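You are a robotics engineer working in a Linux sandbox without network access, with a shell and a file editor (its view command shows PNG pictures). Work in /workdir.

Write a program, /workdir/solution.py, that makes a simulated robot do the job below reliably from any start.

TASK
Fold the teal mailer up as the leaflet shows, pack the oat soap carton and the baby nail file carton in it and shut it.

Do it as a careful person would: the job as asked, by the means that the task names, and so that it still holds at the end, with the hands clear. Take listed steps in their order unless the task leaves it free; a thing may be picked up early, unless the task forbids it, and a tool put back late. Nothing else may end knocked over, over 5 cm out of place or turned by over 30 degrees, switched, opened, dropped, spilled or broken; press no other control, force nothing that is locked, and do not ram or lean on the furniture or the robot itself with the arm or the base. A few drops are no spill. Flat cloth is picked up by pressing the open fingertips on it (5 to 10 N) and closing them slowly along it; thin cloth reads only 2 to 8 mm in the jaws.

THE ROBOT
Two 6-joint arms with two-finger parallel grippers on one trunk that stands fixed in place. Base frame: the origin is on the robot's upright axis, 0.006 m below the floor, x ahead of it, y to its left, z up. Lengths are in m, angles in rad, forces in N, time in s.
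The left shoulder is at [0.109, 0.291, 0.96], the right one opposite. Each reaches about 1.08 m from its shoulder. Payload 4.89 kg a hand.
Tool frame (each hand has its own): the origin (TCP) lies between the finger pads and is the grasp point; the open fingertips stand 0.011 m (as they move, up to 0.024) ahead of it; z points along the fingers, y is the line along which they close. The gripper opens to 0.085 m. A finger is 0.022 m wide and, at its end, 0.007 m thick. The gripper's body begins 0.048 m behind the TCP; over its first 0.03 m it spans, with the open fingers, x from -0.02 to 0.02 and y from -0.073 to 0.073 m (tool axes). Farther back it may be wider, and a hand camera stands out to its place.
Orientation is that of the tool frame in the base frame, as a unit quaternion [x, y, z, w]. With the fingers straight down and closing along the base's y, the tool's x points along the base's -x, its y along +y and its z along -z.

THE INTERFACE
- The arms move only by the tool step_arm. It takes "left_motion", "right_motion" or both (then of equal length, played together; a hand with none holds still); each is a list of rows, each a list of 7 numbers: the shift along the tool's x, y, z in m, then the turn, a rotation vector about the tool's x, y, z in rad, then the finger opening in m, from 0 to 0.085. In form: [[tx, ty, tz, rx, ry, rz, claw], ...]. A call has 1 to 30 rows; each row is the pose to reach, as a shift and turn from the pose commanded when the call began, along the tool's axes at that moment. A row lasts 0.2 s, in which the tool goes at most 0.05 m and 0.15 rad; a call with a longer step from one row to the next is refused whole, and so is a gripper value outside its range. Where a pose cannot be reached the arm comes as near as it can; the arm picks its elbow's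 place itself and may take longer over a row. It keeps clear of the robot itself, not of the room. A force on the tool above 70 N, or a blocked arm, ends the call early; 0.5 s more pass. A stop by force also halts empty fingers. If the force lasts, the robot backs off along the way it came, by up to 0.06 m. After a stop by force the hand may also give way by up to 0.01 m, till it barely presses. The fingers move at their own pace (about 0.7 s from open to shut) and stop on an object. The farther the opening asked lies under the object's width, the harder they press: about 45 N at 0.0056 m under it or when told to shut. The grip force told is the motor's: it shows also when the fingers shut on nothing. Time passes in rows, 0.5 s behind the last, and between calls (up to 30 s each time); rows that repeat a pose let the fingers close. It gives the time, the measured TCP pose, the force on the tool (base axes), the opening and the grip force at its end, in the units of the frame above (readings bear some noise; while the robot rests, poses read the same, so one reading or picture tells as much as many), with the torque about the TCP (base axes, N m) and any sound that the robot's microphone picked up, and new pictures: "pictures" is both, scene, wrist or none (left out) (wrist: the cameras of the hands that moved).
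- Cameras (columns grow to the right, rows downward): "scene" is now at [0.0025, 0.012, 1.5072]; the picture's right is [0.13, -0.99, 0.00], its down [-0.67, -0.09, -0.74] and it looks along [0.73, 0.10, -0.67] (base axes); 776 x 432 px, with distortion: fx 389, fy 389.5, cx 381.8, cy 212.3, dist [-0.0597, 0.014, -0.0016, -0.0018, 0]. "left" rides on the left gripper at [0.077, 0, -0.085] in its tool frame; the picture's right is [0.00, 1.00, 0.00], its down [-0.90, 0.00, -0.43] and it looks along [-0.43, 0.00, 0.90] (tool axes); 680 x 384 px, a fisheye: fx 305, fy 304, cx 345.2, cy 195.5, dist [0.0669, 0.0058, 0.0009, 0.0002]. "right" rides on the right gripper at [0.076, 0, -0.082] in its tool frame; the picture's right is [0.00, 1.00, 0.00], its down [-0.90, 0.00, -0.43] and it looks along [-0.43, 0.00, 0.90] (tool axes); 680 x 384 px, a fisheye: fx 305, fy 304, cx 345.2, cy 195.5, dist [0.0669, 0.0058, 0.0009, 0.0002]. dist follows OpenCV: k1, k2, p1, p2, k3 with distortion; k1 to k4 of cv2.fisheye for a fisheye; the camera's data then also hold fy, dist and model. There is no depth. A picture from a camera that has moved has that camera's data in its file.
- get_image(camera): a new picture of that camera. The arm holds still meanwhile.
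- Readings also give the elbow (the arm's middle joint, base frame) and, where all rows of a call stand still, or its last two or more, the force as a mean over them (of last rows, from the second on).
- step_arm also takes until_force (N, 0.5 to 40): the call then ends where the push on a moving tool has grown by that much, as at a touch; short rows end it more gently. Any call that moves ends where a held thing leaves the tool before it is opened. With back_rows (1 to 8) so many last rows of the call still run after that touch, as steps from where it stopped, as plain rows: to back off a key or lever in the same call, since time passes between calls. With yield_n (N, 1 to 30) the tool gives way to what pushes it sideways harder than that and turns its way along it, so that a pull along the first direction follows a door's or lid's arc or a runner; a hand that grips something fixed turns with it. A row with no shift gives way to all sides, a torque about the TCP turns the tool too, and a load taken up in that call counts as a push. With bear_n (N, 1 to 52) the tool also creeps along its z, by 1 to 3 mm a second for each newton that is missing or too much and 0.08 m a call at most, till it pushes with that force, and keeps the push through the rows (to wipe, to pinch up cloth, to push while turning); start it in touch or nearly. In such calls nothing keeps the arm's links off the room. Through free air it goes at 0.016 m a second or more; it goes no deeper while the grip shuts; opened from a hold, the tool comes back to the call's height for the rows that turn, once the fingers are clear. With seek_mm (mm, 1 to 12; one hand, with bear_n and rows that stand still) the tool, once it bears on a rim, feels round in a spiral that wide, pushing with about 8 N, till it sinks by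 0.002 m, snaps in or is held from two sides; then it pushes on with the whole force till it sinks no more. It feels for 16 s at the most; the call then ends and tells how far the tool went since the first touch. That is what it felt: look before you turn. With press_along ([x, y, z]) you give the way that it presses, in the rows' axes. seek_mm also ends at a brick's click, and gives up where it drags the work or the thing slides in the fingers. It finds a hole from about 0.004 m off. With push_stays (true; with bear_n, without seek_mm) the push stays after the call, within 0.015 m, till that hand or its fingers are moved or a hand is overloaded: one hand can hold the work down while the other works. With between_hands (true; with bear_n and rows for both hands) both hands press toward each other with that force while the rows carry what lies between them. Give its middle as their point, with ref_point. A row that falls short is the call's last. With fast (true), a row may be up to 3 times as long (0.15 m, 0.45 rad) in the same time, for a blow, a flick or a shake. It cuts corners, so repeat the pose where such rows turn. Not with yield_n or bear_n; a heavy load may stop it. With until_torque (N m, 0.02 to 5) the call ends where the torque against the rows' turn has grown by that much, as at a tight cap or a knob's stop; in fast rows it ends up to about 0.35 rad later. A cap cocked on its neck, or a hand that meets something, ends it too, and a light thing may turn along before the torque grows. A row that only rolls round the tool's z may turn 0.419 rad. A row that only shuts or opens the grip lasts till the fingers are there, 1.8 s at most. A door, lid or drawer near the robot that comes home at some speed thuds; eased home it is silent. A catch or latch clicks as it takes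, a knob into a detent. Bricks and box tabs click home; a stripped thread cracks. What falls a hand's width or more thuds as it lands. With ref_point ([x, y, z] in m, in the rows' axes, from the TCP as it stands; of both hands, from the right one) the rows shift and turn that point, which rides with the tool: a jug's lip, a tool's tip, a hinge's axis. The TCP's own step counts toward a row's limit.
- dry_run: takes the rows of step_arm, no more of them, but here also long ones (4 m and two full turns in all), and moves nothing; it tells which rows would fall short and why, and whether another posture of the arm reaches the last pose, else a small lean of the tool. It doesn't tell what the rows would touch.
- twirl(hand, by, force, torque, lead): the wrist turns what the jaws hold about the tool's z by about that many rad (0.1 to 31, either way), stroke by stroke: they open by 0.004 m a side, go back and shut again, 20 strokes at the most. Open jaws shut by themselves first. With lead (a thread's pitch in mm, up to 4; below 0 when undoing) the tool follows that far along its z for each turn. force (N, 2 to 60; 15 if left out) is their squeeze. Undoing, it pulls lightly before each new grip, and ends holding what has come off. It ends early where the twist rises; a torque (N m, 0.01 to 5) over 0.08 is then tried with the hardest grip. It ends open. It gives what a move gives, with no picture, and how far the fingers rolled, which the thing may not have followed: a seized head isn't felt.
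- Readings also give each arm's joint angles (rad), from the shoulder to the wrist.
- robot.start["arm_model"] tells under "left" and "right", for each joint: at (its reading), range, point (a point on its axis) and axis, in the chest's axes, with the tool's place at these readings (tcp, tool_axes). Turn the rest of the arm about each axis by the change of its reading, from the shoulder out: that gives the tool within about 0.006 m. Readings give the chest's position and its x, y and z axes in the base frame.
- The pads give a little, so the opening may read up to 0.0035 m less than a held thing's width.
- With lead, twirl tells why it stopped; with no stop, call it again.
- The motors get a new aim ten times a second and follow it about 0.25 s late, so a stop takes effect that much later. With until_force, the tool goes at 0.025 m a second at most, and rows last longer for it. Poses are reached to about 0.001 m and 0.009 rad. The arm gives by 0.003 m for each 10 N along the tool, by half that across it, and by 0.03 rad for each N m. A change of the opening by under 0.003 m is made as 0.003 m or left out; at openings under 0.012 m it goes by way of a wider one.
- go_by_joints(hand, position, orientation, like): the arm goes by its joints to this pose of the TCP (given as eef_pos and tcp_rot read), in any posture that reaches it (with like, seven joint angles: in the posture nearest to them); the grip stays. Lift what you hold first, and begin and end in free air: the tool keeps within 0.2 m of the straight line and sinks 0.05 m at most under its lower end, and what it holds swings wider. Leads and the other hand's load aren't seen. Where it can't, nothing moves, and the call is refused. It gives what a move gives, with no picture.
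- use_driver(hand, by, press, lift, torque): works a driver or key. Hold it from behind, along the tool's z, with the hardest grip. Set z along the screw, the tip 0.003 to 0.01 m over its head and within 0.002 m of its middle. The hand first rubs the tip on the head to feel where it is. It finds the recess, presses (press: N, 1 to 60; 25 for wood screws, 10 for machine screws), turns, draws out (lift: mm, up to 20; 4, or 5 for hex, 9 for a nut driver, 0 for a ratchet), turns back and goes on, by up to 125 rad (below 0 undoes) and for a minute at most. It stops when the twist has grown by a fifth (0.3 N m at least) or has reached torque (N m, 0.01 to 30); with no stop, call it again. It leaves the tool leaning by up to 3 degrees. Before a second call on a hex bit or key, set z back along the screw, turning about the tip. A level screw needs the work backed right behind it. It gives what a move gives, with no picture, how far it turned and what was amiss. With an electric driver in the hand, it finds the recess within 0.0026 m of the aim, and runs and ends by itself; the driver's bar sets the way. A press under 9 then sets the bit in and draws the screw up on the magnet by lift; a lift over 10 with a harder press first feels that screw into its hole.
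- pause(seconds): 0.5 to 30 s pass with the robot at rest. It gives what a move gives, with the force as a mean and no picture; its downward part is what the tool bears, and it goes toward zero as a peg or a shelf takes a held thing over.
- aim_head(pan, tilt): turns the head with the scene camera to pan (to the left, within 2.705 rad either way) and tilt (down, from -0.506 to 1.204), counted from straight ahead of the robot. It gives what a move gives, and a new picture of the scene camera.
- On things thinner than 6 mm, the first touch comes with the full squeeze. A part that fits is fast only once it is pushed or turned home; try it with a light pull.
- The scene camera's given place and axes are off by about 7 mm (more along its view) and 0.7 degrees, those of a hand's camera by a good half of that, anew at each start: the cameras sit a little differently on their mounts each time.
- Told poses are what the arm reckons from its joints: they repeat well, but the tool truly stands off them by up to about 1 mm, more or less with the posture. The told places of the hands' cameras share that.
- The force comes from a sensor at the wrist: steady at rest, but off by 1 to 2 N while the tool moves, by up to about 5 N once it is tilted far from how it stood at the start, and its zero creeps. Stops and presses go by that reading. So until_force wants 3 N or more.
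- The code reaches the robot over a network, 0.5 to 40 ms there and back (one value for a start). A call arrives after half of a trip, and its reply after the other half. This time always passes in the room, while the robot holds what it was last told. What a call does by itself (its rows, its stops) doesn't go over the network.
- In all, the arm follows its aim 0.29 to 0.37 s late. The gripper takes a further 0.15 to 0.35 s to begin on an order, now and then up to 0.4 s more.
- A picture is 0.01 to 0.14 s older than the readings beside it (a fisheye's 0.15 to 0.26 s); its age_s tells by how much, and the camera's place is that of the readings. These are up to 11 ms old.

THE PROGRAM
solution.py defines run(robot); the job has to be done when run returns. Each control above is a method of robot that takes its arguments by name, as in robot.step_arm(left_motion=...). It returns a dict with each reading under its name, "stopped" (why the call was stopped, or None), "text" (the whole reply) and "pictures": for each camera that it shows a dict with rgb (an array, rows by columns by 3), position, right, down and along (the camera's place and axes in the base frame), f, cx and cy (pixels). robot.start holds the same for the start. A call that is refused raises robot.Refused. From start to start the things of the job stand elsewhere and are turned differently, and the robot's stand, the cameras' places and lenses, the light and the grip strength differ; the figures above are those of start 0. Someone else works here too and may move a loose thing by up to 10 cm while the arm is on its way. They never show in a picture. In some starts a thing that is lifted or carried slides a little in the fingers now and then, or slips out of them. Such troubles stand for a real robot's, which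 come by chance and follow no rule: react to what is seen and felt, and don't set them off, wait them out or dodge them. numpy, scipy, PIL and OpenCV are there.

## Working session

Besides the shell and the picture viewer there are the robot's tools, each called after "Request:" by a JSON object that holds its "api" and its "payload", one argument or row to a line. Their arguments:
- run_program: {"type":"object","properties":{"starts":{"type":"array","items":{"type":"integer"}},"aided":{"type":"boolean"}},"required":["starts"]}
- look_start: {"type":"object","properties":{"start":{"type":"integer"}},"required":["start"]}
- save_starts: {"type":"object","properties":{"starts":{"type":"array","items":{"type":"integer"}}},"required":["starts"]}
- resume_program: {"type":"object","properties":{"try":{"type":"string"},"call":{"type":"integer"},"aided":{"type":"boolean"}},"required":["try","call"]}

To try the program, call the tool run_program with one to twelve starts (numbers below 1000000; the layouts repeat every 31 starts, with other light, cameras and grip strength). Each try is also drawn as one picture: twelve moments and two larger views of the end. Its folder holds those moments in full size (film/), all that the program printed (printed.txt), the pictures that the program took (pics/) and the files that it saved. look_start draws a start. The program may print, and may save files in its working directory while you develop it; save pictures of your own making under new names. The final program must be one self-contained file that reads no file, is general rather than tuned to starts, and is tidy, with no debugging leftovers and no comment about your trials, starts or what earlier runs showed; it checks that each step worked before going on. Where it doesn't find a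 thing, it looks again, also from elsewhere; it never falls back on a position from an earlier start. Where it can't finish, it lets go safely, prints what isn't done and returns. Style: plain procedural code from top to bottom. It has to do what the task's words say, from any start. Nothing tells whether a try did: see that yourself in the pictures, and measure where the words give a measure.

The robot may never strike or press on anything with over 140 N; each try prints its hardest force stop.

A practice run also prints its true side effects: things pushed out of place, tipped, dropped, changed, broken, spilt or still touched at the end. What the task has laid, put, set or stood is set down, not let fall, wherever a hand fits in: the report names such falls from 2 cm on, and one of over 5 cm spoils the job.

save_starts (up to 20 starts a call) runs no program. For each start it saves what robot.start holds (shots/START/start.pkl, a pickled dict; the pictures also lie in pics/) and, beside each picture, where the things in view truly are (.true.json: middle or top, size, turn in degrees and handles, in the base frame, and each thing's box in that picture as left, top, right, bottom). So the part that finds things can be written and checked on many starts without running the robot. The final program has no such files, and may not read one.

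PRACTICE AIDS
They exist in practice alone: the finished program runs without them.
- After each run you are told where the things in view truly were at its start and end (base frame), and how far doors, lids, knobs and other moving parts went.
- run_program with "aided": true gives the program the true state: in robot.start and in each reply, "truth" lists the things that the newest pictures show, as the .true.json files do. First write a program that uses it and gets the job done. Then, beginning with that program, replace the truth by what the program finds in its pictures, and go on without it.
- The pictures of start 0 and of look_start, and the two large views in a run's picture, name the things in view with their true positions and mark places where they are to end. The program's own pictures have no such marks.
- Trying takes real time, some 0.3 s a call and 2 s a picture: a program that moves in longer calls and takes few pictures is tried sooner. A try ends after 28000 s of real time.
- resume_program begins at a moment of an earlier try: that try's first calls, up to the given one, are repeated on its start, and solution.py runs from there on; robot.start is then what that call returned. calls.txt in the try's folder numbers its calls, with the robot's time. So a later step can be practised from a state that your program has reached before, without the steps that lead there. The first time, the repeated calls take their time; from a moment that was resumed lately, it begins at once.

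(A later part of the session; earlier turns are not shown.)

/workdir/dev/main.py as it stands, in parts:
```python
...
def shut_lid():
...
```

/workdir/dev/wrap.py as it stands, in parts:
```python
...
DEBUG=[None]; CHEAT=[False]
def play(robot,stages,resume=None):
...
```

```bash
cd /workdir && cat src/70_pack.py src/80_lid.py src/90_run.py
```

```text
# ---------------------------------------------------------------- packing the cartons

def foot_of(carton):
    return to_mailer([carton[key] for key in 'xyz'])


def laid_at(carton, point):
    """The same carton with its foot on a point of the mailer's frame and its length along Y."""
    return dict(carton, yaw=known['yaw'], **dict(zip('xyz', to_room(point))))


def berth(name, carton, s):
    """The carton's place on this side of the floor: a finger's thickness from the other one, well behind the tuck flap."""
    return np.array([s * (54 + carton['wide'] / 2 - USUAL_SIZE[name]['wide']),
                     min(12, known['deep'] - 4 - carton['long'] / 2), CARD])


def on_carton(carton, lean, gap, back=0):
    """The fingers either side of the carton, or so far short of it; near a side wall they lean away from that."""
    x, y, _ = foot_of(carton)
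    roll = -np.sign(x) * np.clip(1.1 * (abs(x) + carton['wide'] / 2 - 48), 0, 25) * (abs(x) < 85 and abs(y) < 55)
    point = [0, 8 * sind(lean), carton.get('grasp height', 3) + 11 * sind(lean) + carton['wide'] / 2 * sind(abs(roll))]
    return *pose(point, turn('y', roll) * turn('x', lean) * DOWN, carton['wide'], (0, 0, back), carton)[:2], gap


def lies_packed(carton):
    """Whether the carton is inside, clear of where the lid's wings and tuck flap go."""
    x, y, _ = to_mailer(np.c_[carton_corners(carton), [0] * 4]).T
    return abs(x).max() < known['wide'] - 15 and 6 - known['deep'] < y.min() and y.max() < known['deep']


def toward_shoulder(hand, point):
    """The heading with which a hand at this point has its camera toward its shoulder."""
    x, y, _ = to_mailer(shoulder(hand)) - point
    return np.degrees(np.arctan2(x, -y))


def look_inside(hand):
    tool = lean_for_reach(hand, [0, 20, 125], DOWN, 'y') * DOWN
    travel({hand: [shifted(hand, UP * max(0, 110 - where(hand)[2])), pose([0, 20, 10], tool, 84, (0, 0, 115))]})
    return take_views(hand)[0]


def look_for(name):
    """Looks for a carton on the tray, between the tray and the mailer, in the mailer, and last from the head."""
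    tray = to_mailer([*known['tray'].mean(0), known['z']])
    for point, back in ((tray, 170), (np.array([210, 40, 0]), 170), (tray + [50, 50, 0], 260)):
        tool = turn('z', toward_shoulder(RIGHT, point)) * turn('x', 25) * DOWN
        travel({RIGHT: [pose(point, tool, 84, (0, 0, back))]})
        carton = find_carton(*take_views(RIGHT), name)
        if carton and foot_of(carton)[0] > known['wide']:
            return carton
    withdraw(RIGHT)
    carton = find_carton(look_inside(LEFT), name)
    withdraw(LEFT)
    travel({RIGHT: [rest_pose(RIGHT, 430)]})
    carton = carton or find_carton(*take_views('scene'), name)
    if not carton:
        raise Trouble(f'the {name} was not found')
    return carton


def lid_clearance(hand, target):
    rims = np.concatenate([np.linspace(a, b, 5) @ axes.T[:2] + origin for axes, origin, outline in folded(known)
                           for a, b in zip(outline, np.roll(outline, 1, 0))])
    balls = arm_balls(hand, target)[:34]
    return (np.linalg.norm(rims[rims[:, 2] > known['z'] + 75, None] - balls[:, :3], axis=2) - balls[:, 3]).min()


def both_ways(carton):
    """The carton as seen from either of its ends, as far as a wrist can turn that way."""
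    headings = (carton['yaw'] - known['yaw'] + np.array([0, 180])) % 360 - 180
    return [dict(carton, yaw=known['yaw'] + heading) for heading in headings if abs(heading) < 125]


def awkwardness(hand, targets):
    """Grows as the arm comes near the lid at these targets; infinite if it would meet the lid or fall short."""
    if min(spare_reach(hand, target) for target in targets) < 8:
        return np.inf
    tight = max(0, -min(lid_clearance(hand, target) for target in targets))
    return 2 * tight if tight < 20 else np.inf


def choose_grasp(carton, goal):
    """The hand, the carton turned to its better end, and the lean with which to carry it to the goal; or None."""
    def cost(grasp):
        hand, turned, lean = grasp
        if spare_reach(hand, on_carton(laid_at(turned, goal + 75 * UP), lean, 70)) < 8:
            return np.inf
        targets = [on_carton(dict(turned, z=turned['z'] + up), lean, 70) for up in (0, 35)]
        return lean + abs(turned['yaw'] - known['yaw']) / 6 + 15 * (hand == LEFT) + awkwardness(hand, targets)

    best = min(product((RIGHT, LEFT), both_ways(carton), range(0, 37, 6)), key=cost)
    return best if cost(best) < np.inf else None


def draw_nearer(name, carton):
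    """Slides a carton that is too far off to be grasped along the tray, with shut fingers that lean over its far side."""
    def stroke(turned, lean, roll):
        return [pose([np.sign(roll) * (drawn - carton['wide'] / 2 - 14), 8 * sind(lean), carton['high'] + z],
                     turn('y', roll) * turn('x', lean) * DOWN, state=turned)
                for drawn, z in ((50, 70), (-8, 12), (-11, -10), (min(105, 3.5 * abs(roll)), -5))]

    def cost(stance):
        return stance[1] / 4 + abs(stance[2]) + awkwardness(RIGHT, stroke(*stance))

    best = min(product(both_ways(carton), (0, 10, 20), range(-46, 47, 4)), key=cost)
    if cost(best) == np.inf:
        raise Trouble(f'the {name} is out of reach')
    travel({RIGHT: stroke(*best)[:2]})
    move(RIGHT, *stroke(*best)[2:], until_force=6)
    travel({RIGHT: [shifted(RIGHT, 50 * UP)]})
    known['tray drawn'] = True


def push_tray_back():
    """The light tray comes part of the way with a carton that is drawn along it; spread fingers push it back."""
    for _ in range(2):
        travel({RIGHT: [rest_pose(RIGHT, 430)]})
        tray = find_tray(*take_views('scene'), known['edge'])
        if tray is None or not 18 < np.linalg.norm((tray - known['tray']).mean(0)) < 220:
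            return
        here, home = (to_mailer([*corners.mean(0), known['z'] + 4]) for corners in (tray, known['tray']))
        way = unit(home - here)
        rim = min(r for r in range(140) if cv2.pointPolygonTest(tray, to_room(here - r * way)[:2].tolist(), False) < 0)
        start, tool = here - (rim + 30) * way, pointing(-UP, -way)
        travel({RIGHT: [pose(start + z * UP, tool, 50) for z in (90, 25)]})
        move(RIGHT, pose(start, tool, 50), pose(home - (rim + 8) * way, tool, 50), until_force=6)
        travel({RIGHT: [shifted(RIGHT, 12 * UP - 8 * way), shifted(RIGHT, 90 * UP - 20 * way)]})


def reach_round(hand, name, carton, lean):
    """Brings the open fingers down either side of the carton, looking on the way. Gives the carton as last seen."""
    for back, tolerance in ((130, 60), (55, 12)):
        travel({hand: [on_carton(carton, lean, carton['wide'] + 22, back)]})
        view, = take_views(hand)
        seen = (back > 100 and find_carton(view, name)) or see_again(view, name, carton, dict(x=4, y=4, yaw=6, wide=4))
        if not seen or np.linalg.norm(foot_of(seen) - foot_of(carton)) > tolerance:
            return None
        carton = {**carton, **seen, 'yaw': carton['yaw'] + (seen['yaw'] - carton['yaw'] + 90) % 180 - 90}
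    if move(hand, on_carton(carton, lean, carton['wide'] + 22), until_force=5, wait=2):
        return None
    slide = slid_by(hand, name, carton)
    return carton if slide is not None and np.hypot(*slide[:2]) < 8 else None


def grip_lightly(hand, carton, lean):
    """Jaws sent well under a carton's width crush it, so each stroke ends just a hair tighter. Gives the opening."""
    gap = carton['wide'] + 3.5
    while gap > carton['wide'] - 3:
        move(hand, *[on_carton(carton, lean, gap + 7)] * 2, on_carton(carton, lean, gap), wait=3)
        squeeze = arm.now[f'{hand}_finger_force']
        if squeeze > 1.8:
            return gap
        gap -= .15 if squeeze > .5 else .35
    return None


def slid_by(hand, name, carton):
    """How far the held carton is from where it should be, or None if it has left the fingers."""
    seen = see_again(*take_views(hand), name, carton, dict(x=4, y=4, z=4))
    return foot_of(seen) - foot_of(carton) if seen and seen['z'] > carton['z'] - carton['high'] else None


def carry_in(hand, name, carton, lean, gap, s):
    """Carries the carton low over the table, lifts it over the wall and sets it down. Tells whether it got there."""
    goal, over = berth(name, carton, s), known['high'] + 12
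    stops = [dict(carton, z=carton['z'] + 33), laid_at(carton, [200, 0, 36])] if abs(foot_of(carton)[0]) > 85 else []
    if stops:
        if move(hand, *[on_carton(stop, lean, gap) for stop in stops], step=25, wait=2, carrying=True):
            return False
        track([HAND[-SIDE[hand]], 'scene'])
        slide = slid_by(hand, name, stops[-1])
        if slide is None and arm.now[f'{hand}_finger_force'] < .7:
            return False
        y = 0 if slide is None else -np.clip(slide[1], -12, 12)
        goal[1] += y
        stops = [laid_at(carton, point) for point in ([145, 0, over], [goal[0], y, over], [goal[0], y, over - 20])]
        if move(hand, *[on_carton(stop, lean, gap) for stop in stops], step=25, carrying=True):
            return False
    stops = [laid_at(carton, goal + z * UP) for z in (3, -1.5)]
    move(hand, *[on_carton(stop, min(lean, 30), gap) for stop in stops], until_force=4, carrying=True)
    if where(hand)[2] < 30:
        return True
    stops = [laid_at(carton, point) for point in ([*goal[:2], over], [180, 0, over], [180, 0, 0])]
    move(hand, *[on_carton(stop, lean, gap) for stop in stops], step=15, carrying=True)
    return False


def pack_carton(name, s):
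    for attempt in range(8):
        # A carton that has been drawn or dropped may lie against the tray's rim, so the fingers then stay above that.
        carton = {**look_for(name), 'grasp height': 10 if attempt % 4 else 3}
        if lies_packed(carton):
            return
        grasp = choose_grasp(carton, berth(name, carton, s))
        if not grasp:
            draw_nearer(name, carton)
            continue
        hand, carton, lean = grasp
        if hand == LEFT:
            travel({RIGHT: [rest_pose(RIGHT, 430)]})
        carton = reach_round(hand, name, carton, lean)
        gap = carton and grip_lightly(hand, carton, lean)
        arrived = gap and carry_in(hand, name, carton, lean, gap, s)
        if carton:
            tcp, tool, gap = shifted(hand, 0 * UP, carton['wide'] + 9)
            travel({hand: [(tcp, tool, gap)] * 3 + [(tcp + tool.apply(-30 * UP), tool, gap)]})
        carton = arrived and find_carton(look_inside(hand), name)
        withdraw(hand)
        if carton and lies_packed(carton):
            return
    raise Trouble(f'the {name} could not be packed')


def pack_cartons():
    """Packs the carton that is easier to reach first, on the side of the floor that is farther from the tray."""
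    far = {name: np.linalg.norm(foot_of(look_for(name)) - to_mailer(shoulder(RIGHT))) for name in (SOAP, FILES)}
    for name, s in zip(sorted(far, key=far.get), (-1, 1)):
        known['packed'].append(s)
        pack_carton(name, s)
    if known.get('tray drawn'):
        push_tray_back()
    withdraw(LEFT, RIGHT)


# ---------------------------------------------------------------- shutting the lid

def lid_opening():
    return 180 - known['back'] - known['lid']


def on_lid(opening, point):
    """A point of the lid's own frame (y from its hinge along it, z to its inner side), with the lid so far open."""
    return [0, known['deep'] + 1, known['high'] + 1.5] + turn('x', 180 - opening).apply(point)


def on_wing(s, opening, wing, gap=0, back=0):
    """The pads on both faces of a wing; the fingers come slantwise over its outer corner."""
    bent, out = turn('y', -s * wing), np.array([s * sind(38), cosd(38), 0])
    point = [s * (known['wide'] - 11.6), 0, 0] + bent.apply([s * 30, 62, 0] + back * out)
    return pose(on_lid(opening, point), turn('x', 180 - opening) * bent * pointing(-out, [s, 0, 0]), gap)


def pinch_wing(s):
    hand, wing = HAND[s], f'{HAND[s]} wing'

    def astride(gap, back=0):
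        return on_wing(s, lid_opening(), max(known[wing], 12), gap, back)

    for _ in range(3):
        travel({hand: [astride(64, 70)]})
        track([hand, 'scene'])
        move(hand, astride(64, 60), *[astride(gap) for gap in (64, 44, 26, 12, 0)], step=20, wait=3)
        if 1 < measured(hand)[2] < 6:
            known[wing] = max(known[wing], 12)
            return
        travel({hand: [astride(64), astride(64), astride(64, 70), rest_pose(hand)]})
        track(CAMERAS, 'lid', wing)
    raise Trouble(f'the {wing} could not be pinched')


def let_wing_go(s):
    """Opens just a little, and outward, so that the inner finger passes the tuck flap on its way back."""
    tcp, tool, gap = shifted(HAND[s], [3 * s, 0, 0], 14)
    back, aside = tcp - tool.apply(44 * UP), turn('z', known['yaw']).apply([40 * s, 0, 0])
    travel({HAND[s]: [(point, tool, gap) for point in (tcp, tcp, tcp, back, back + aside)]})


def swing_lid(opening, wings):
    """Swings the lid by the held wings, {side: angle}, and bends them to these angles on the way."""
    paths = {HAND[s]: [on_wing(s, *angles) for angles in np.linspace(
        (lid_opening(), known[f'{HAND[s]} wing']), (opening, wing), 14)] for s, wing in wings.items()}
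    if move_hands(paths, step=15, wait=2):
        raise Trouble('the lid could not be swung')
    known.update({f'{HAND[s]} wing': wing for s, wing in wings.items()}, lid=180 - opening - known['back'])


def fold_tuck_flap():
    """Bends the tuck flap well past square with the left hand's shut fingers."""
    tool, opening = turn('y', -15) * DOWN, lid_opening()

    def against(a, clear=0):
        point = [50, 2 * known['deep'] - 3.1, 0] + turn('x', a).apply([0, 42, -1.5 - clear])
        return pose(on_lid(opening, point), tool, 0, (11 * np.clip(3 * cosd(a + 90 - opening), -1, 1), 7, 0))

    travel({LEFT: [pose([-130, 60, 265], tool), pose([45, 85, 255], tool), against(0, 12)]})
    move(LEFT, *[against(a) for a in np.linspace(0, 130, 15)], wait=18)
    travel({LEFT: [against(a) for a in np.linspace(130, 60, 6)] + [against(60, 30), pose([-170, 30, 235], tool, 64)]})
    known['tuck'] = 70
    track([LEFT, 'scene'], 'tuck')


def fold_lid_flaps():
    """Folds the tuck flap and both wings, and lowers the lid by its wings until they are inside the side walls."""
    track(CAMERAS, 'lid', 'left wing')
    pinch_wing(-1)
    swing_lid(90, {-1: known['left wing']})
    pinch_wing(1)
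    let_wing_go(-1)
    fold_until('tuck', 55, fold_tuck_flap)
    pinch_wing(-1)
    wings = {-1: 94, 1: 94}
    swing_lid(100, wings)
    swing_lid(80, wings)
    # Close to the robot the left wrist could not bend far enough to leave its wing, so the hands push the mailer off.
    known.update(zip('xyz', to_room([0, max(0, 630 - np.hypot(*to_mailer(shoulder(LEFT))[:2])), 0])))
    swing_lid(54, wings)


def on_top(opening, lean, gap, back=0):
    """The left hand with its rear finger on the lid and its other finger out beyond the lid's front edge."""
    tool = turn('x', lean) * turn('y', -20) * pointing(-UP, [-1, 0, 0])
    return pose(on_lid(opening, [-20, 2 * known['deep'] - 35.1, -1.5]), tool, gap, (11, gap / 2, back))


def in_fork(opening, tuck, back=0):
    """The lid's front edge in the fork of the left fingers, which hold the tuck flap at this angle."""
    _, y, z = turn('x', 180 - opening).apply([0, 32, 1.5] + turn('x', tuck).apply([0, 36, -1.5]))
    return on_top(opening, np.degrees(np.arctan2(-z, -y)), np.hypot(y, z), back)


def pin_mailer():
    """The light mailer would slide from under the lid's spring, so the right hand presses on its right wall."""
    ridge, tool = np.array([known['wide'] + 5.5, 0, known['high'] + 1]), turn('y', 17) * pointing(-UP, [1, 0, 0])
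    travel({RIGHT: [pose(ridge + [60, 0, 50], tool, 72)]})
    track([RIGHT, 'scene'], 'lid')
    hold_down(RIGHT, ridge, tool, 72, 34, (10,))


def steer_tuck_flap_in():
    """Lowers the lid in the fork and bends the flap in behind the front wall. Tells whether it went freely."""
    for opening, tuck in ((52, 80), (49, 92), (44, 105), (37, 118), (29, 118), (22, 116)):
        move(LEFT, in_fork(min(opening, lid_opening()), tuck), step=5, wait=1)
        if force(LEFT)[2] > 20:
            return False
    move(LEFT, *[on_top(*stage) for stage in ((22, 30, 44), (21, 20, 50), (19, 10, 56), (15, 0, 60))], step=8)
    return True


def lid_is_shut():
    """Looks from low beside the lid, where a gap or a flap left outside would show."""
    withdraw(LEFT)
    withdraw(RIGHT)
    travel({LEFT: [pose([-200, 20, 50], turn('y', -55) * DOWN, 84)]})
    known.update({'left wing': 90, 'right wing': 90})
    views = track(CAMERAS, 'lid', guesses=[dict(lid=180 - known['back'] - opening, tuck=tuck)
                                           for opening in range(0, 91, 10) for tuck in (90, 65)])
    travel({LEFT: [rest_pose(LEFT)]})
    return lid_opening() < 5 and max(score(views, tuck=tuck) for tuck in range(-15, 61, 15)) < 1.05 * score(views)


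def shut_lid():
    let_wing_go(-1)
    travel({LEFT: [rest_pose(LEFT)]})
    for beyond in (6, 10, 14):
        track([LEFT, 'scene'], 'tuck')
        opening = lid_opening()
        if opening > 27:
            travel({LEFT: [in_fork(opening, known['tuck'] - 12, back) for back in (60, 25)]})
            move(LEFT, in_fork(opening, known['tuck'] - 12), step=8)
        else:
            travel({LEFT: [on_top(opening + 10, 0, 60, back) for back in (40, 0)]})
        if measured(RIGHT)[2] < 10:
            let_wing_go(1)
        pin_mailer()
        if opening <= 27 or steer_tuck_flap_in():
            move(LEFT, *[on_top(opening, -1, 60) for opening in (10, 4, 0, -beyond)], step=3, wait=15, until_force=25)
        if lid_is_shut():
            return
    raise Trouble('the lid is not shut with its flaps inside')


# ---------------------------------------------------------------- the job

def let_go():
    """Opens each hand a little and backs it off along its fingers."""
    for hand in (LEFT, RIGHT):
        tcp, tool, gap = arm.aim[hand]
        gap = min(84, gap + 15)
        try:
            move_hands({hand: [(tcp, tool, gap)] * 3 + [(tcp + 30 * UP - tool.apply(70 * UP), tool, gap)]}, step=15)
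        except arm.robot.Refused as refusal:
            print(f'The {hand} hand could not be backed off: {refusal}')


def run(robot):
    begin(robot)
    steps = [(lay_blank_ready, 'laying the blank ready'),
             (fold_walls_and_ears, 'folding the front and back wall with their ears'),
             (fold_sides, 'rolling and locking the side walls'),
             (pack_cartons, 'packing both cartons'),
             (fold_lid_flaps, "folding the lid's flaps"),
             (shut_lid, 'shutting the lid')]
    for index, (step, _) in enumerate(steps):
        try:
            step()
        except (Trouble, robot.Refused) as trouble:
            let_go()
            print(f'Stopped: {trouble}. Not done: {", ".join(words for _, words in steps[index:])}.')
            return
    print('The mailer is folded, packed and shut.')
```

```bash
cd /workdir && ls runs/062_start23 runs/062_start23/film; ls runs/062_start23/pics | grep png | tail -50 | tr '\n' ' '; tail -90 runs/062_start23/calls.txt | cut -c1-200; cat runs/062_start23/printed.txt
```

```text
runs/062_start23:
calls.txt
film
film.png
pics
printed.txt
solution.py

runs/062_start23/film:
00_0s.png
01_44s.png
02_82s.png
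03_159s.png
04_222s.png
05_341s.png
06_425s.png
07_506s.png
08_544s.png
09_640s.png
10_688s.png
11_744s.png
256_right.png 258_right.png 260_right.png 262_right.png 264_right.png 266_right.png 284_left.png 285_scene.png 286_right.png 291_right.png 294_right.png 296_right.png 298_right.png 300_right.png 318_left.png 319_scene.png 320_right.png 325_right.png 328_scene.png 329_left.png 330_right.png 332_left.png 333_scene.png 337_right.png 338_scene.png 345_left.png 346_scene.png 348_left.png 349_scene.png 356_left.png 357_scene.png 362_right.png 363_scene.png 385_scene.png 386_left.png 387_right.png 389_left.png 390_scene.png 394_right.png 395_scene.png 414_scene.png 415_left.png 416_right.png 418_left.png 419_scene.png 423_right.png 424_scene.png 442_scene.png 443_left.png 444_right.png 323 591.3 s get_image
324 591.3 s get_image
325 594.7 s step_arm
326 596.2 s step_arm
327 598.5 s step_arm
328 602.4 s step_arm
329 602.4 s get_image
330 602.4 s get_image
331 604.5 s step_arm
332 605.8 s step_arm
333 608.1 s step_arm
334 609.8 s step_arm
335 611.3 s step_arm
336 612.6 s step_arm
337 614.3 s step_arm
338 615.6 s step_arm
339 617.1 s step_arm
340 618.5 s step_arm
341 620.2 s step_arm
342 622.6 s step_arm
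343 624.9 s step_arm
344 627.8 s step_arm
345 629.1 s step_arm
346 632.4 s step_arm
347 633.6 s step_arm
348 634.9 s step_arm
349 638.2 s step_arm
350 640.0 s step_arm
351 640.1 s get_image
352 640.1 s get_image
353 640.1 s get_image
354 643.0 s step_arm
355 643.0 s get_image
356 643.0 s get_image
357 646.6 s step_arm
358 648.1 s step_arm
359 651.4 s step_arm
360 651.4 s get_image
361 651.4 s get_image
362 653.3 s step_arm
363 654.7 s step_arm
364 656.9 s step_arm
365 658.6 s step_arm
366 660.6 s step_arm
367 661.9 s step_arm
368 663.4 s step_arm
369 665.0 s step_arm
370 666.5 s step_arm
371 668.8 s step_arm
372 675.1 s step_arm
373 676.4 s step_arm
374 679.8 s step_arm
375 680.9 s step_arm
376 682.0 s step_arm
377 685.3 s step_arm
378 688.0 s step_arm
379 688.1 s get_image
380 688.1 s get_image
381 688.1 s get_image
382 690.6 s step_arm
383 690.6 s get_image
384 690.6 s get_image
385 694.6 s step_arm
386 696.1 s step_arm
387 699.1 s step_arm
388 699.2 s get_image
389 699.2 s get_image
390 701.0 s step_arm
391 702.4 s step_arm
392 704.6 s step_arm
393 707.4 s step_arm
394 709.1 s step_arm
395 710.2 s step_arm
396 712.0 s step_arm
397 713.0 s step_arm
398 714.1 s step_arm
399 716.4 s step_arm
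400 723.0 s step_arm
401 724.3 s step_arm
402 727.8 s step_arm
403 728.9 s step_arm
404 729.9 s step_arm
405 733.2 s step_arm
406 736.0 s step_arm
407 736.0 s get_image
408 736.0 s get_image
409 736.1 s get_image
410 738.8 s step_arm
411 741.4 s step_arm
412 744.1 s step_arm
Stopped: the lid is not shut with its flaps inside. Not done: shutting the lid.
```

```bash
cd /workdir && grep -n -i "stop" runs/062_start26/calls.txt | cut -c1-250 | head -40; echo; grep -n -i "stop" runs/062_start29/calls.txt | cut -c1-250| head -40; cat full.py; cat dev/wrap.py; cat res.sh; cat lg.py
```

```text
import sys; sys.path.insert(0,'/workdir/dev')
from wrap import *
from main import *
STAGES=[('place',lay_blank_ready),('walls',fold_walls_and_ears),('sides',fold_sides),('pack',pack_cartons),('flaps',fold_lid_flaps),('home',shut_lid)]
def run(robot):
    play(robot,STAGES)
"""dev wrapper: logs every call against the truth, stores views, checkpoints between stages"""
import sys,pickle,re,time,os,traceback; sys.path.insert(0,'/workdir/dev')
import numpy as np, cv2, main as m
from main import arm, known
np.set_printoptions(precision=1,suppress=True,linewidth=200)
def log(*a):
    with open('log.txt','a') as f: print(re.sub(r'\[ +','[',re.sub(' +',' ',' '.join(map(str,a)))),file=f)
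def key(n):
    n=n.replace('teal mailer ','').replace('wall top','top').replace(' wall','').replace('lid wing','wing').replace(' flap','')
    return n
def ab(k): return ''.join(w[0] for w in k.split()) if ' ' in k else k
class Proxy:
    def __init__(s,robot): s.r=robot; s.start=robot.start; s.Refused=robot.Refused; s.n=0; s.T={}; s.seen={}; s.note(robot.start); s.lastM=None
    def note(s,r):
        s.new=[t for t in (r.get('truth') or []) if isinstance(t,dict)]
        s.T.update({t['name']:t for t in s.new})
    def changes(s):
        o=[]
        for t in s.new:
            if 'now' in t and abs(t['now']-s.seen.get(t['name'],0))>=2: s.seen[t['name']]=t['now']; o.append(f"{ab(key(t['name']))}={t['now']:.0f}")
            if t['name']=='teal mailer' and 'x' in known:
                e=np.r_[m.to_mailer(np.array(t['centre'])*1000)-[0,0,1.5],(t['yaw']-known['yaw']+180)%360-180,t['tilt']]
                if s.lastM is None or abs(e-s.lastM).max()>.7: s.lastM=e; o.append(f'M{e}')
            if 'carton' in t['name'] or 'tray' in t['name']:
                e=np.r_[np.array(t['centre'])*1000,t['yaw'],t.get('tilt',0)]; old=s.seen.setdefault(t['name'],e)
                if abs(e-old).max()>2.5 and 'x' in known: s.seen[t['name']]=e; o.append(f"{t['name'].split()[-2]}{np.r_[m.to_mailer(e[:3]),(e[3]-known['yaw']+90)%180-90,e[4]]}")
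        return ' '.join(o)
    def step_arm(s,**k):
        hands=[h for h in ('left','right') if h+'_motion' in k]
        r=s.r.step_arm(**k,**({'pictures':DEBUG[0]} if DEBUG[0] else {})); s.n+=1; s.note(r); arm.now=r
        f=sys._getframe(1)
        while f.f_code.co_name in ('move','move_hands','travel','touch_down'): f=f.f_back
        ex=[re.sub(r'; the commanded.*|approached as far as the arm can','',l)[:170] for l in r['text'].split('\n') if (l.split(':')[0] not in r or l.startswith('stopped') or 'hear' in l or 'out of reach' in l) and 'as much as was asked' not in l and not l.startswith('pic')]
        log(s.n,f"{f.f_code.co_name}:{f.f_lineno}",*[f"{h[0]}{m.where(h)} F{m.force(h)} g{r[h+'_finger_gap']*1000:.1f}/{r[h+'_finger_force']}" for h in hands if 'x' in known],'STOP' if r['stopped'] else '',*ex,s.changes())
        return r
    def get_image(s,camera):
        r=s.r.get_image(camera=camera); s.n+=1; s.note(r); p=r['pictures'][camera]
        pickle.dump(dict(camera=camera,pic=dict(p,rgb=cv2.imencode('.png',p['rgb'])[1]),now={k:v for k,v in arm.now.items() if k!='pictures'},truth=s.new,known=dict(known),model=arm.model),open(f'v{s.n:03d}.pkl','wb'))
        c=s.changes()
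        if c: log(s.n,'see',c)
        return r
    def __getattr__(s,name):
        def f(**k): s.n+=1; log(s.n,name,k if name!='dry_run' else ''); return getattr(s.r,name)(**k)
        return f
DEBUG=[None]; CHEAT=[False]
def play(robot,stages,resume=None):
    px=Proxy(robot); t0=time.time()
    if resume:
        px.n,k,arm.aim,arm.model,st=pickle.load(open(f'/workdir/runs/{resume[0]}/s{resume[1]:03d}.pkl','rb')); known.clear(); known.update({'packed':[],**k}); known.setdefault('locked',[h for h in m.HINGES[4:] if 'wing' not in h]*int(known['right top']>45)); known.update(dict.fromkeys(known['locked'],90)); arm.robot=px; px.start=st; arm.now={**st,**robot.start}
    else: m.begin(px)
    if hasattr(m,'track') and not hasattr(m,'track0'):
        m.track0=m.track
        def track(*a,**k):
            px=arm.robot; px.T={n:t for n,t in px.T.items() if 'now' not in t}; q=m.track0(*a,**k); px.lastM=None; T={key(n):t['now'] for n,t in px.T.items() if 'now' in t}; px.new=[t for t in px.T.values() if t['name']=='teal mailer']
            log(px.n,'TRACK','%.2f'%np.divide(*m.agreement(q,known)[::-1]),px.changes(),*[f"{ab(h)} {known[h]:.0f}/{T.get(h,np.nan):.0f}" for h in m.HINGES if h not in known['locked'] and abs(known[h]-T.get(h,known[h]))>4])
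            if CHEAT[0]:
                known.update({h:T[h] for h in m.HINGES if h in T and known[h]}); t=px.T['teal mailer']; known.update(x=t['centre'][0]*1000,y=t['centre'][1]*1000) if abs(px.lastM[:2]).max()>1.5 else 0
            return q
        m.track=track
        fc,sb=m.find_carton,m.slid_by
        def find(v,n):
            c=fc(v,n); t=arm.robot.T.get(n)
            log('FIND',v['camera'],n[:4],c and m.foot_of(c)[:2],c and 'w%.1f'%c['wide'],c and t and np.r_[c['x']-t['centre'][0]*1000,c['y']-t['centre'][1]*1000,(c['yaw']-t['yaw']+90)%180-90,c['wide']-t['size'][0]*1000,c['long']-t['size'][1]*1000]); return c
        def slid(*a): r=sb(*a); log('SLID',r); return r
        m.find_carton,m.slid_by=find,slid
    for name,f in stages:
        pickle.dump((px.n,dict(known),arm.aim,arm.model,{k:v for k,v in {**px.start,**arm.now}.items() if k!='pictures'}),open(f's{px.n:03d}.pkl','wb'))
        log(f'== {name} @{px.n} t={arm.now["time_s"]:.0f} real={time.time()-t0:.0f}')
        try: f()
        except Exception as e:
            log('FAILED',name,repr(e) if isinstance(e,m.Trouble) else traceback.format_exc()[-900:]); m.take_views('scene','left','right'); return
    pickle.dump((px.n,dict(known),arm.aim,arm.model,{k:v for k,v in {**px.start,**arm.now}.items() if k!='pictures'}),open(f's{px.n:03d}.pkl','wb'))
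    log(f'== END @{px.n} t={arm.now["time_s"]:.0f} real={time.time()-t0:.0f}')
# res.sh RUN CALL stage [stage..] : dev solution that resumes there
r=$1; c=$2; shift; shift
sed "s/play(robot,STAGES)/play(robot,[s for s in STAGES if s[0] in '$*'],('$r',$c))/" full.py > solution.py
import sys,re,glob
# lg.py RUNGLOB [from-stage] : short log (keeps first and last line of a run of calls from the same source line); -s = stages, tracks and trouble only
short='-s' in sys.argv; A=[a for a in sys.argv[1:] if a!='-s']
for f in sorted((glob.glob(f'/workdir/runs/{A[0]}/log.txt') or glob.glob(f'/workdir/runs/{A[0]}*/log.txt'))):
    L=open(f).read().split('\n'); print('#',f.split('/')[-2])
    if len(A)>1: L=L[next((i for i,l in enumerate(L) if re.match('(== )?'+A[1]+r'\b',l)),len(L)):]
    if len(A)>2: L=L[:next((i for i,l in enumerate(L) if re.match('(== )?'+A[2]+r'\b',l)),len(L))]
    k=[(re.findall(r'^\d+ (\w+:\d+)',l) or [i])[0] for i,l in enumerate(L)]; out=[]
    for i,l in enumerate(L):
        if short:
            if re.match(r'\d+ \w+:\d+|\d+ see',l) and not re.search('of reach|crack|thud|blocked',l) or re.fullmatch(r'\d+ TRACK [\d.]+ M\[[^]]*\] ?',l) or l.startswith('FIND') and 'None' not in l: continue
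        elif 0<i<len(L)-1 and k[i-1]==k[i]==k[i+1] and not re.search('STOP|heard',l): continue
        out.append(re.sub(r'(\d)\.(?=[] ])',r'\1',l)[:200])
    print('\n'.join(out[:110]))
```

```bash
cd /workdir && python -c "
from PIL import Image
n=['320_right','325_right','356_left','386_left','387_right','389_left']
ims=[Image.open(f'runs/062_start23/pics/{k}.png').convert('RGB').resize((680,384)) for k in n]
W=Image.new('RGB',(1360,384*3))
for i,im in enumerate(ims): W.paste(im,(680*(i%2),384*(i//2)))
W.save('a.png')"
```

```text
(no output)
```

View /workdir/a.png

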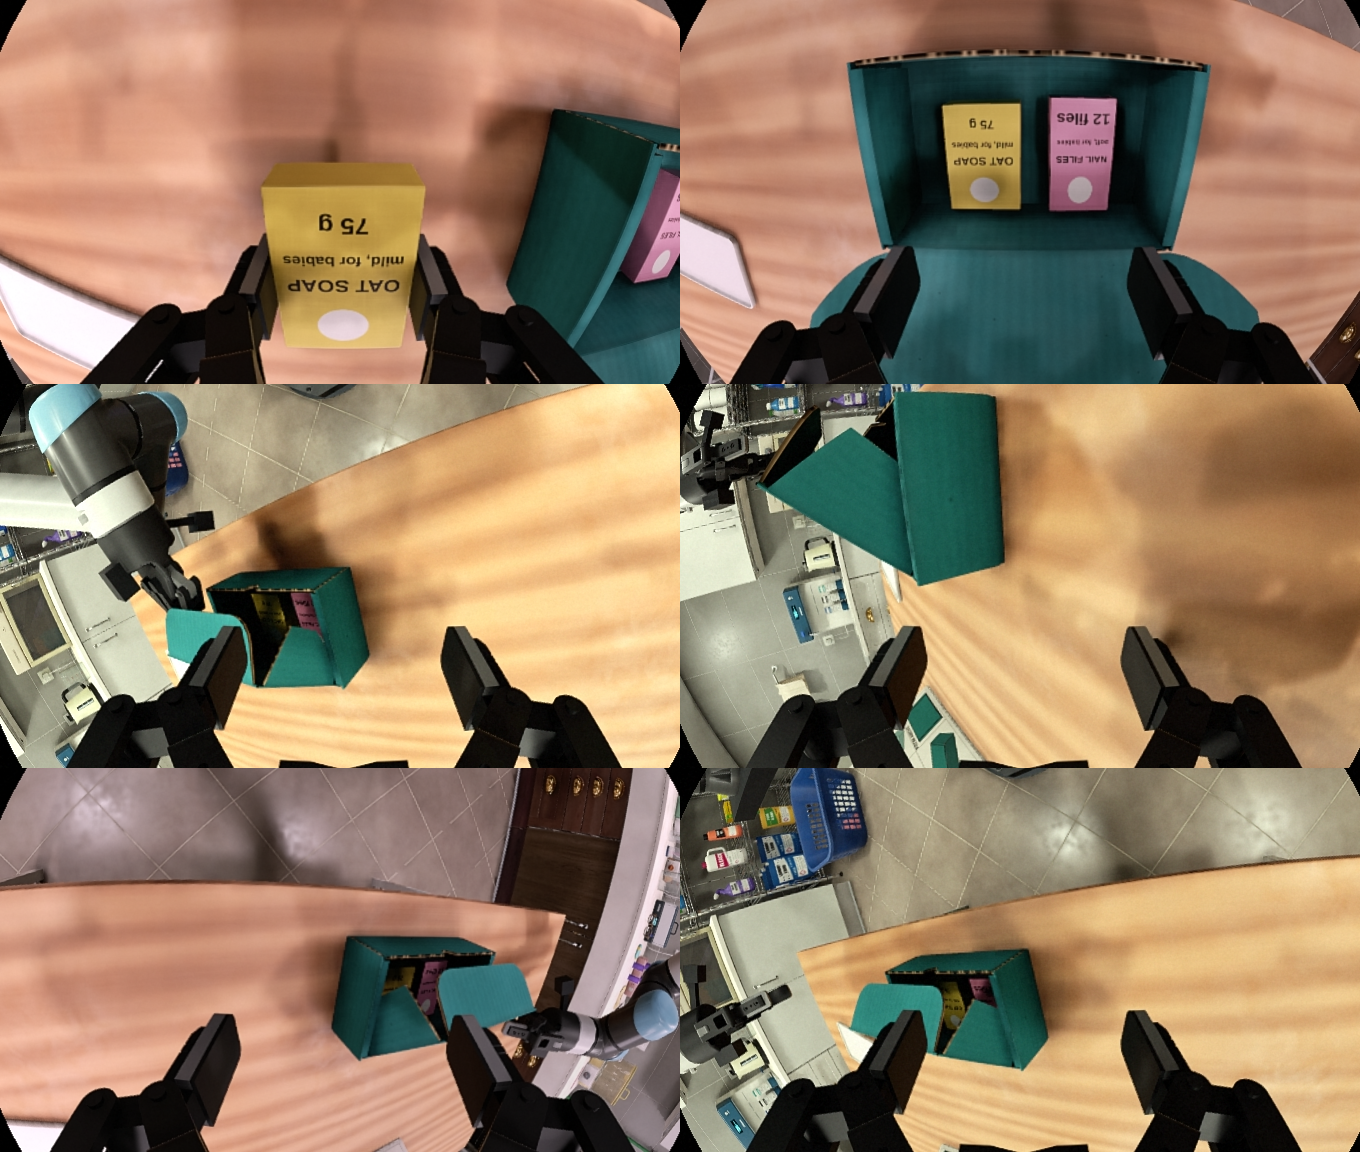

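```bash
cd /workdir && python -c "
from PIL import Image
n=['362_right','394_right','415_left','423_right','443_left','444_right']
ims=[Image.open(f'runs/062_start23/pics/{k}.png').convert('RGB').resize((680,384)) for k in n]
W=Image.new('RGB',(1360,384*3))
for i,im in enumerate(ims): W.paste(im,(680*(i%2),384*(i//2)))
W.save('a.png')"
```

```text
(no output)
```

View /workdir/a.png

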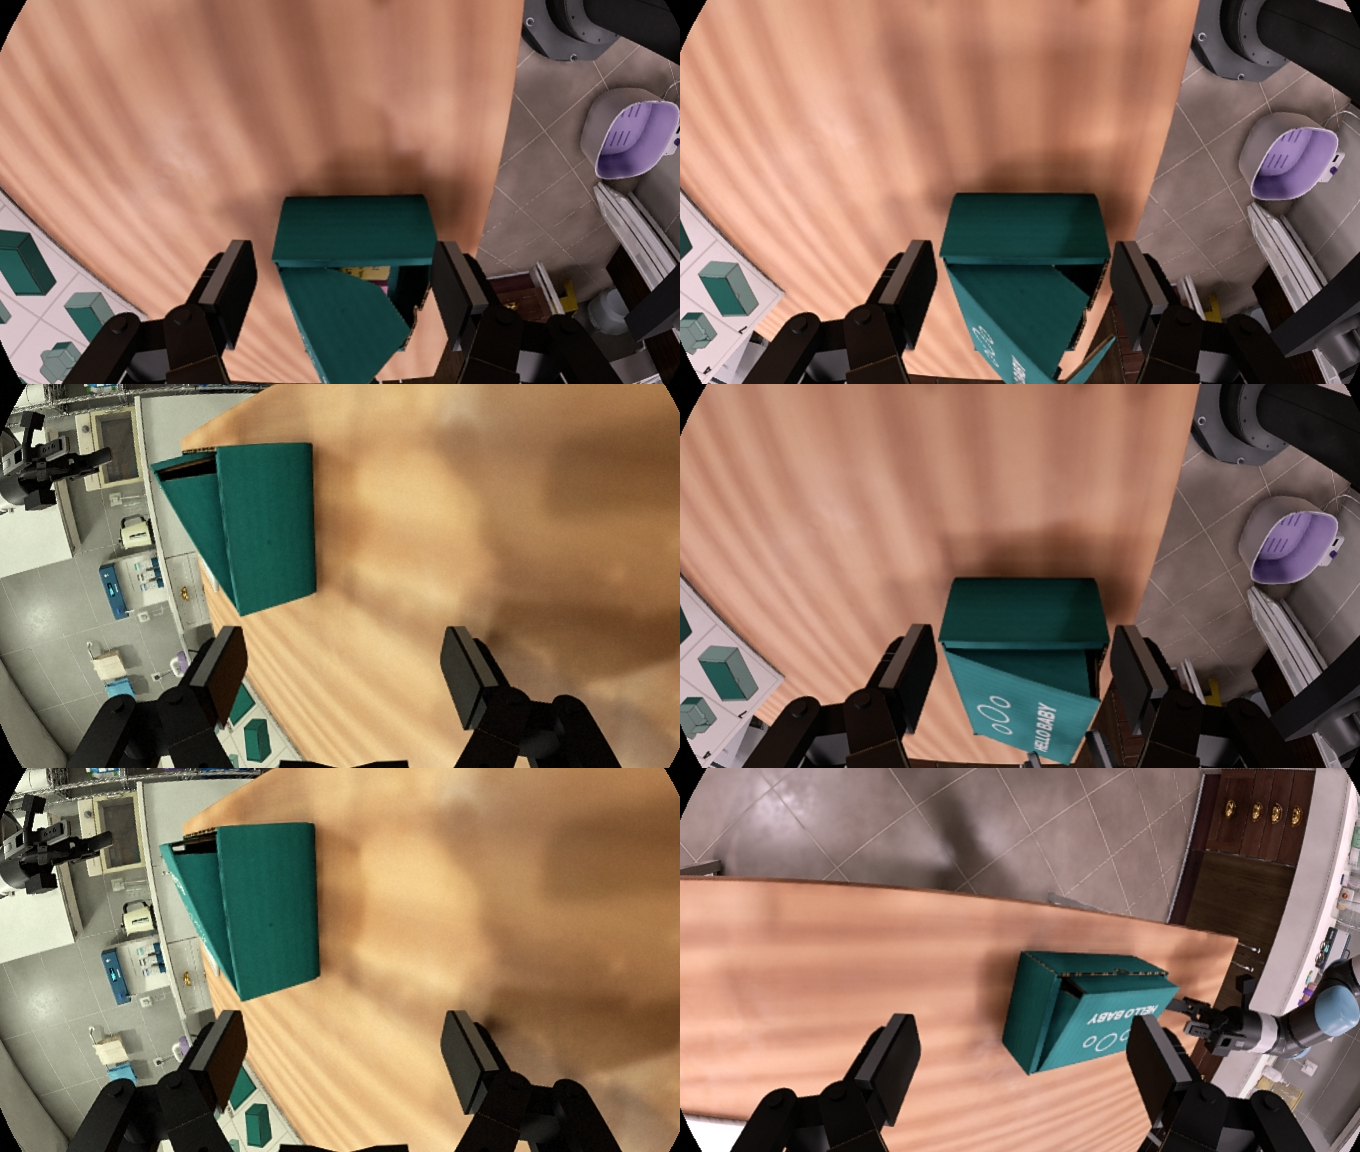

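```bash
cd /workdir && cat > full.py <<'E'
import sys; sys.path.insert(0,'/workdir/dev')
from wrap import *
from main import *
def home():
    DEBUG[0]='scene'; shut_lid()
STAGES=[('place',lay_blank_ready),('walls',fold_walls_and_ears),('sides',fold_sides),('pack',pack_cartons),('flaps',fold_lid_flaps),('home',home)]
def run(robot):
    play(robot,STAGES)
E
cp full.py solution.py
```

```text
(no output)
```

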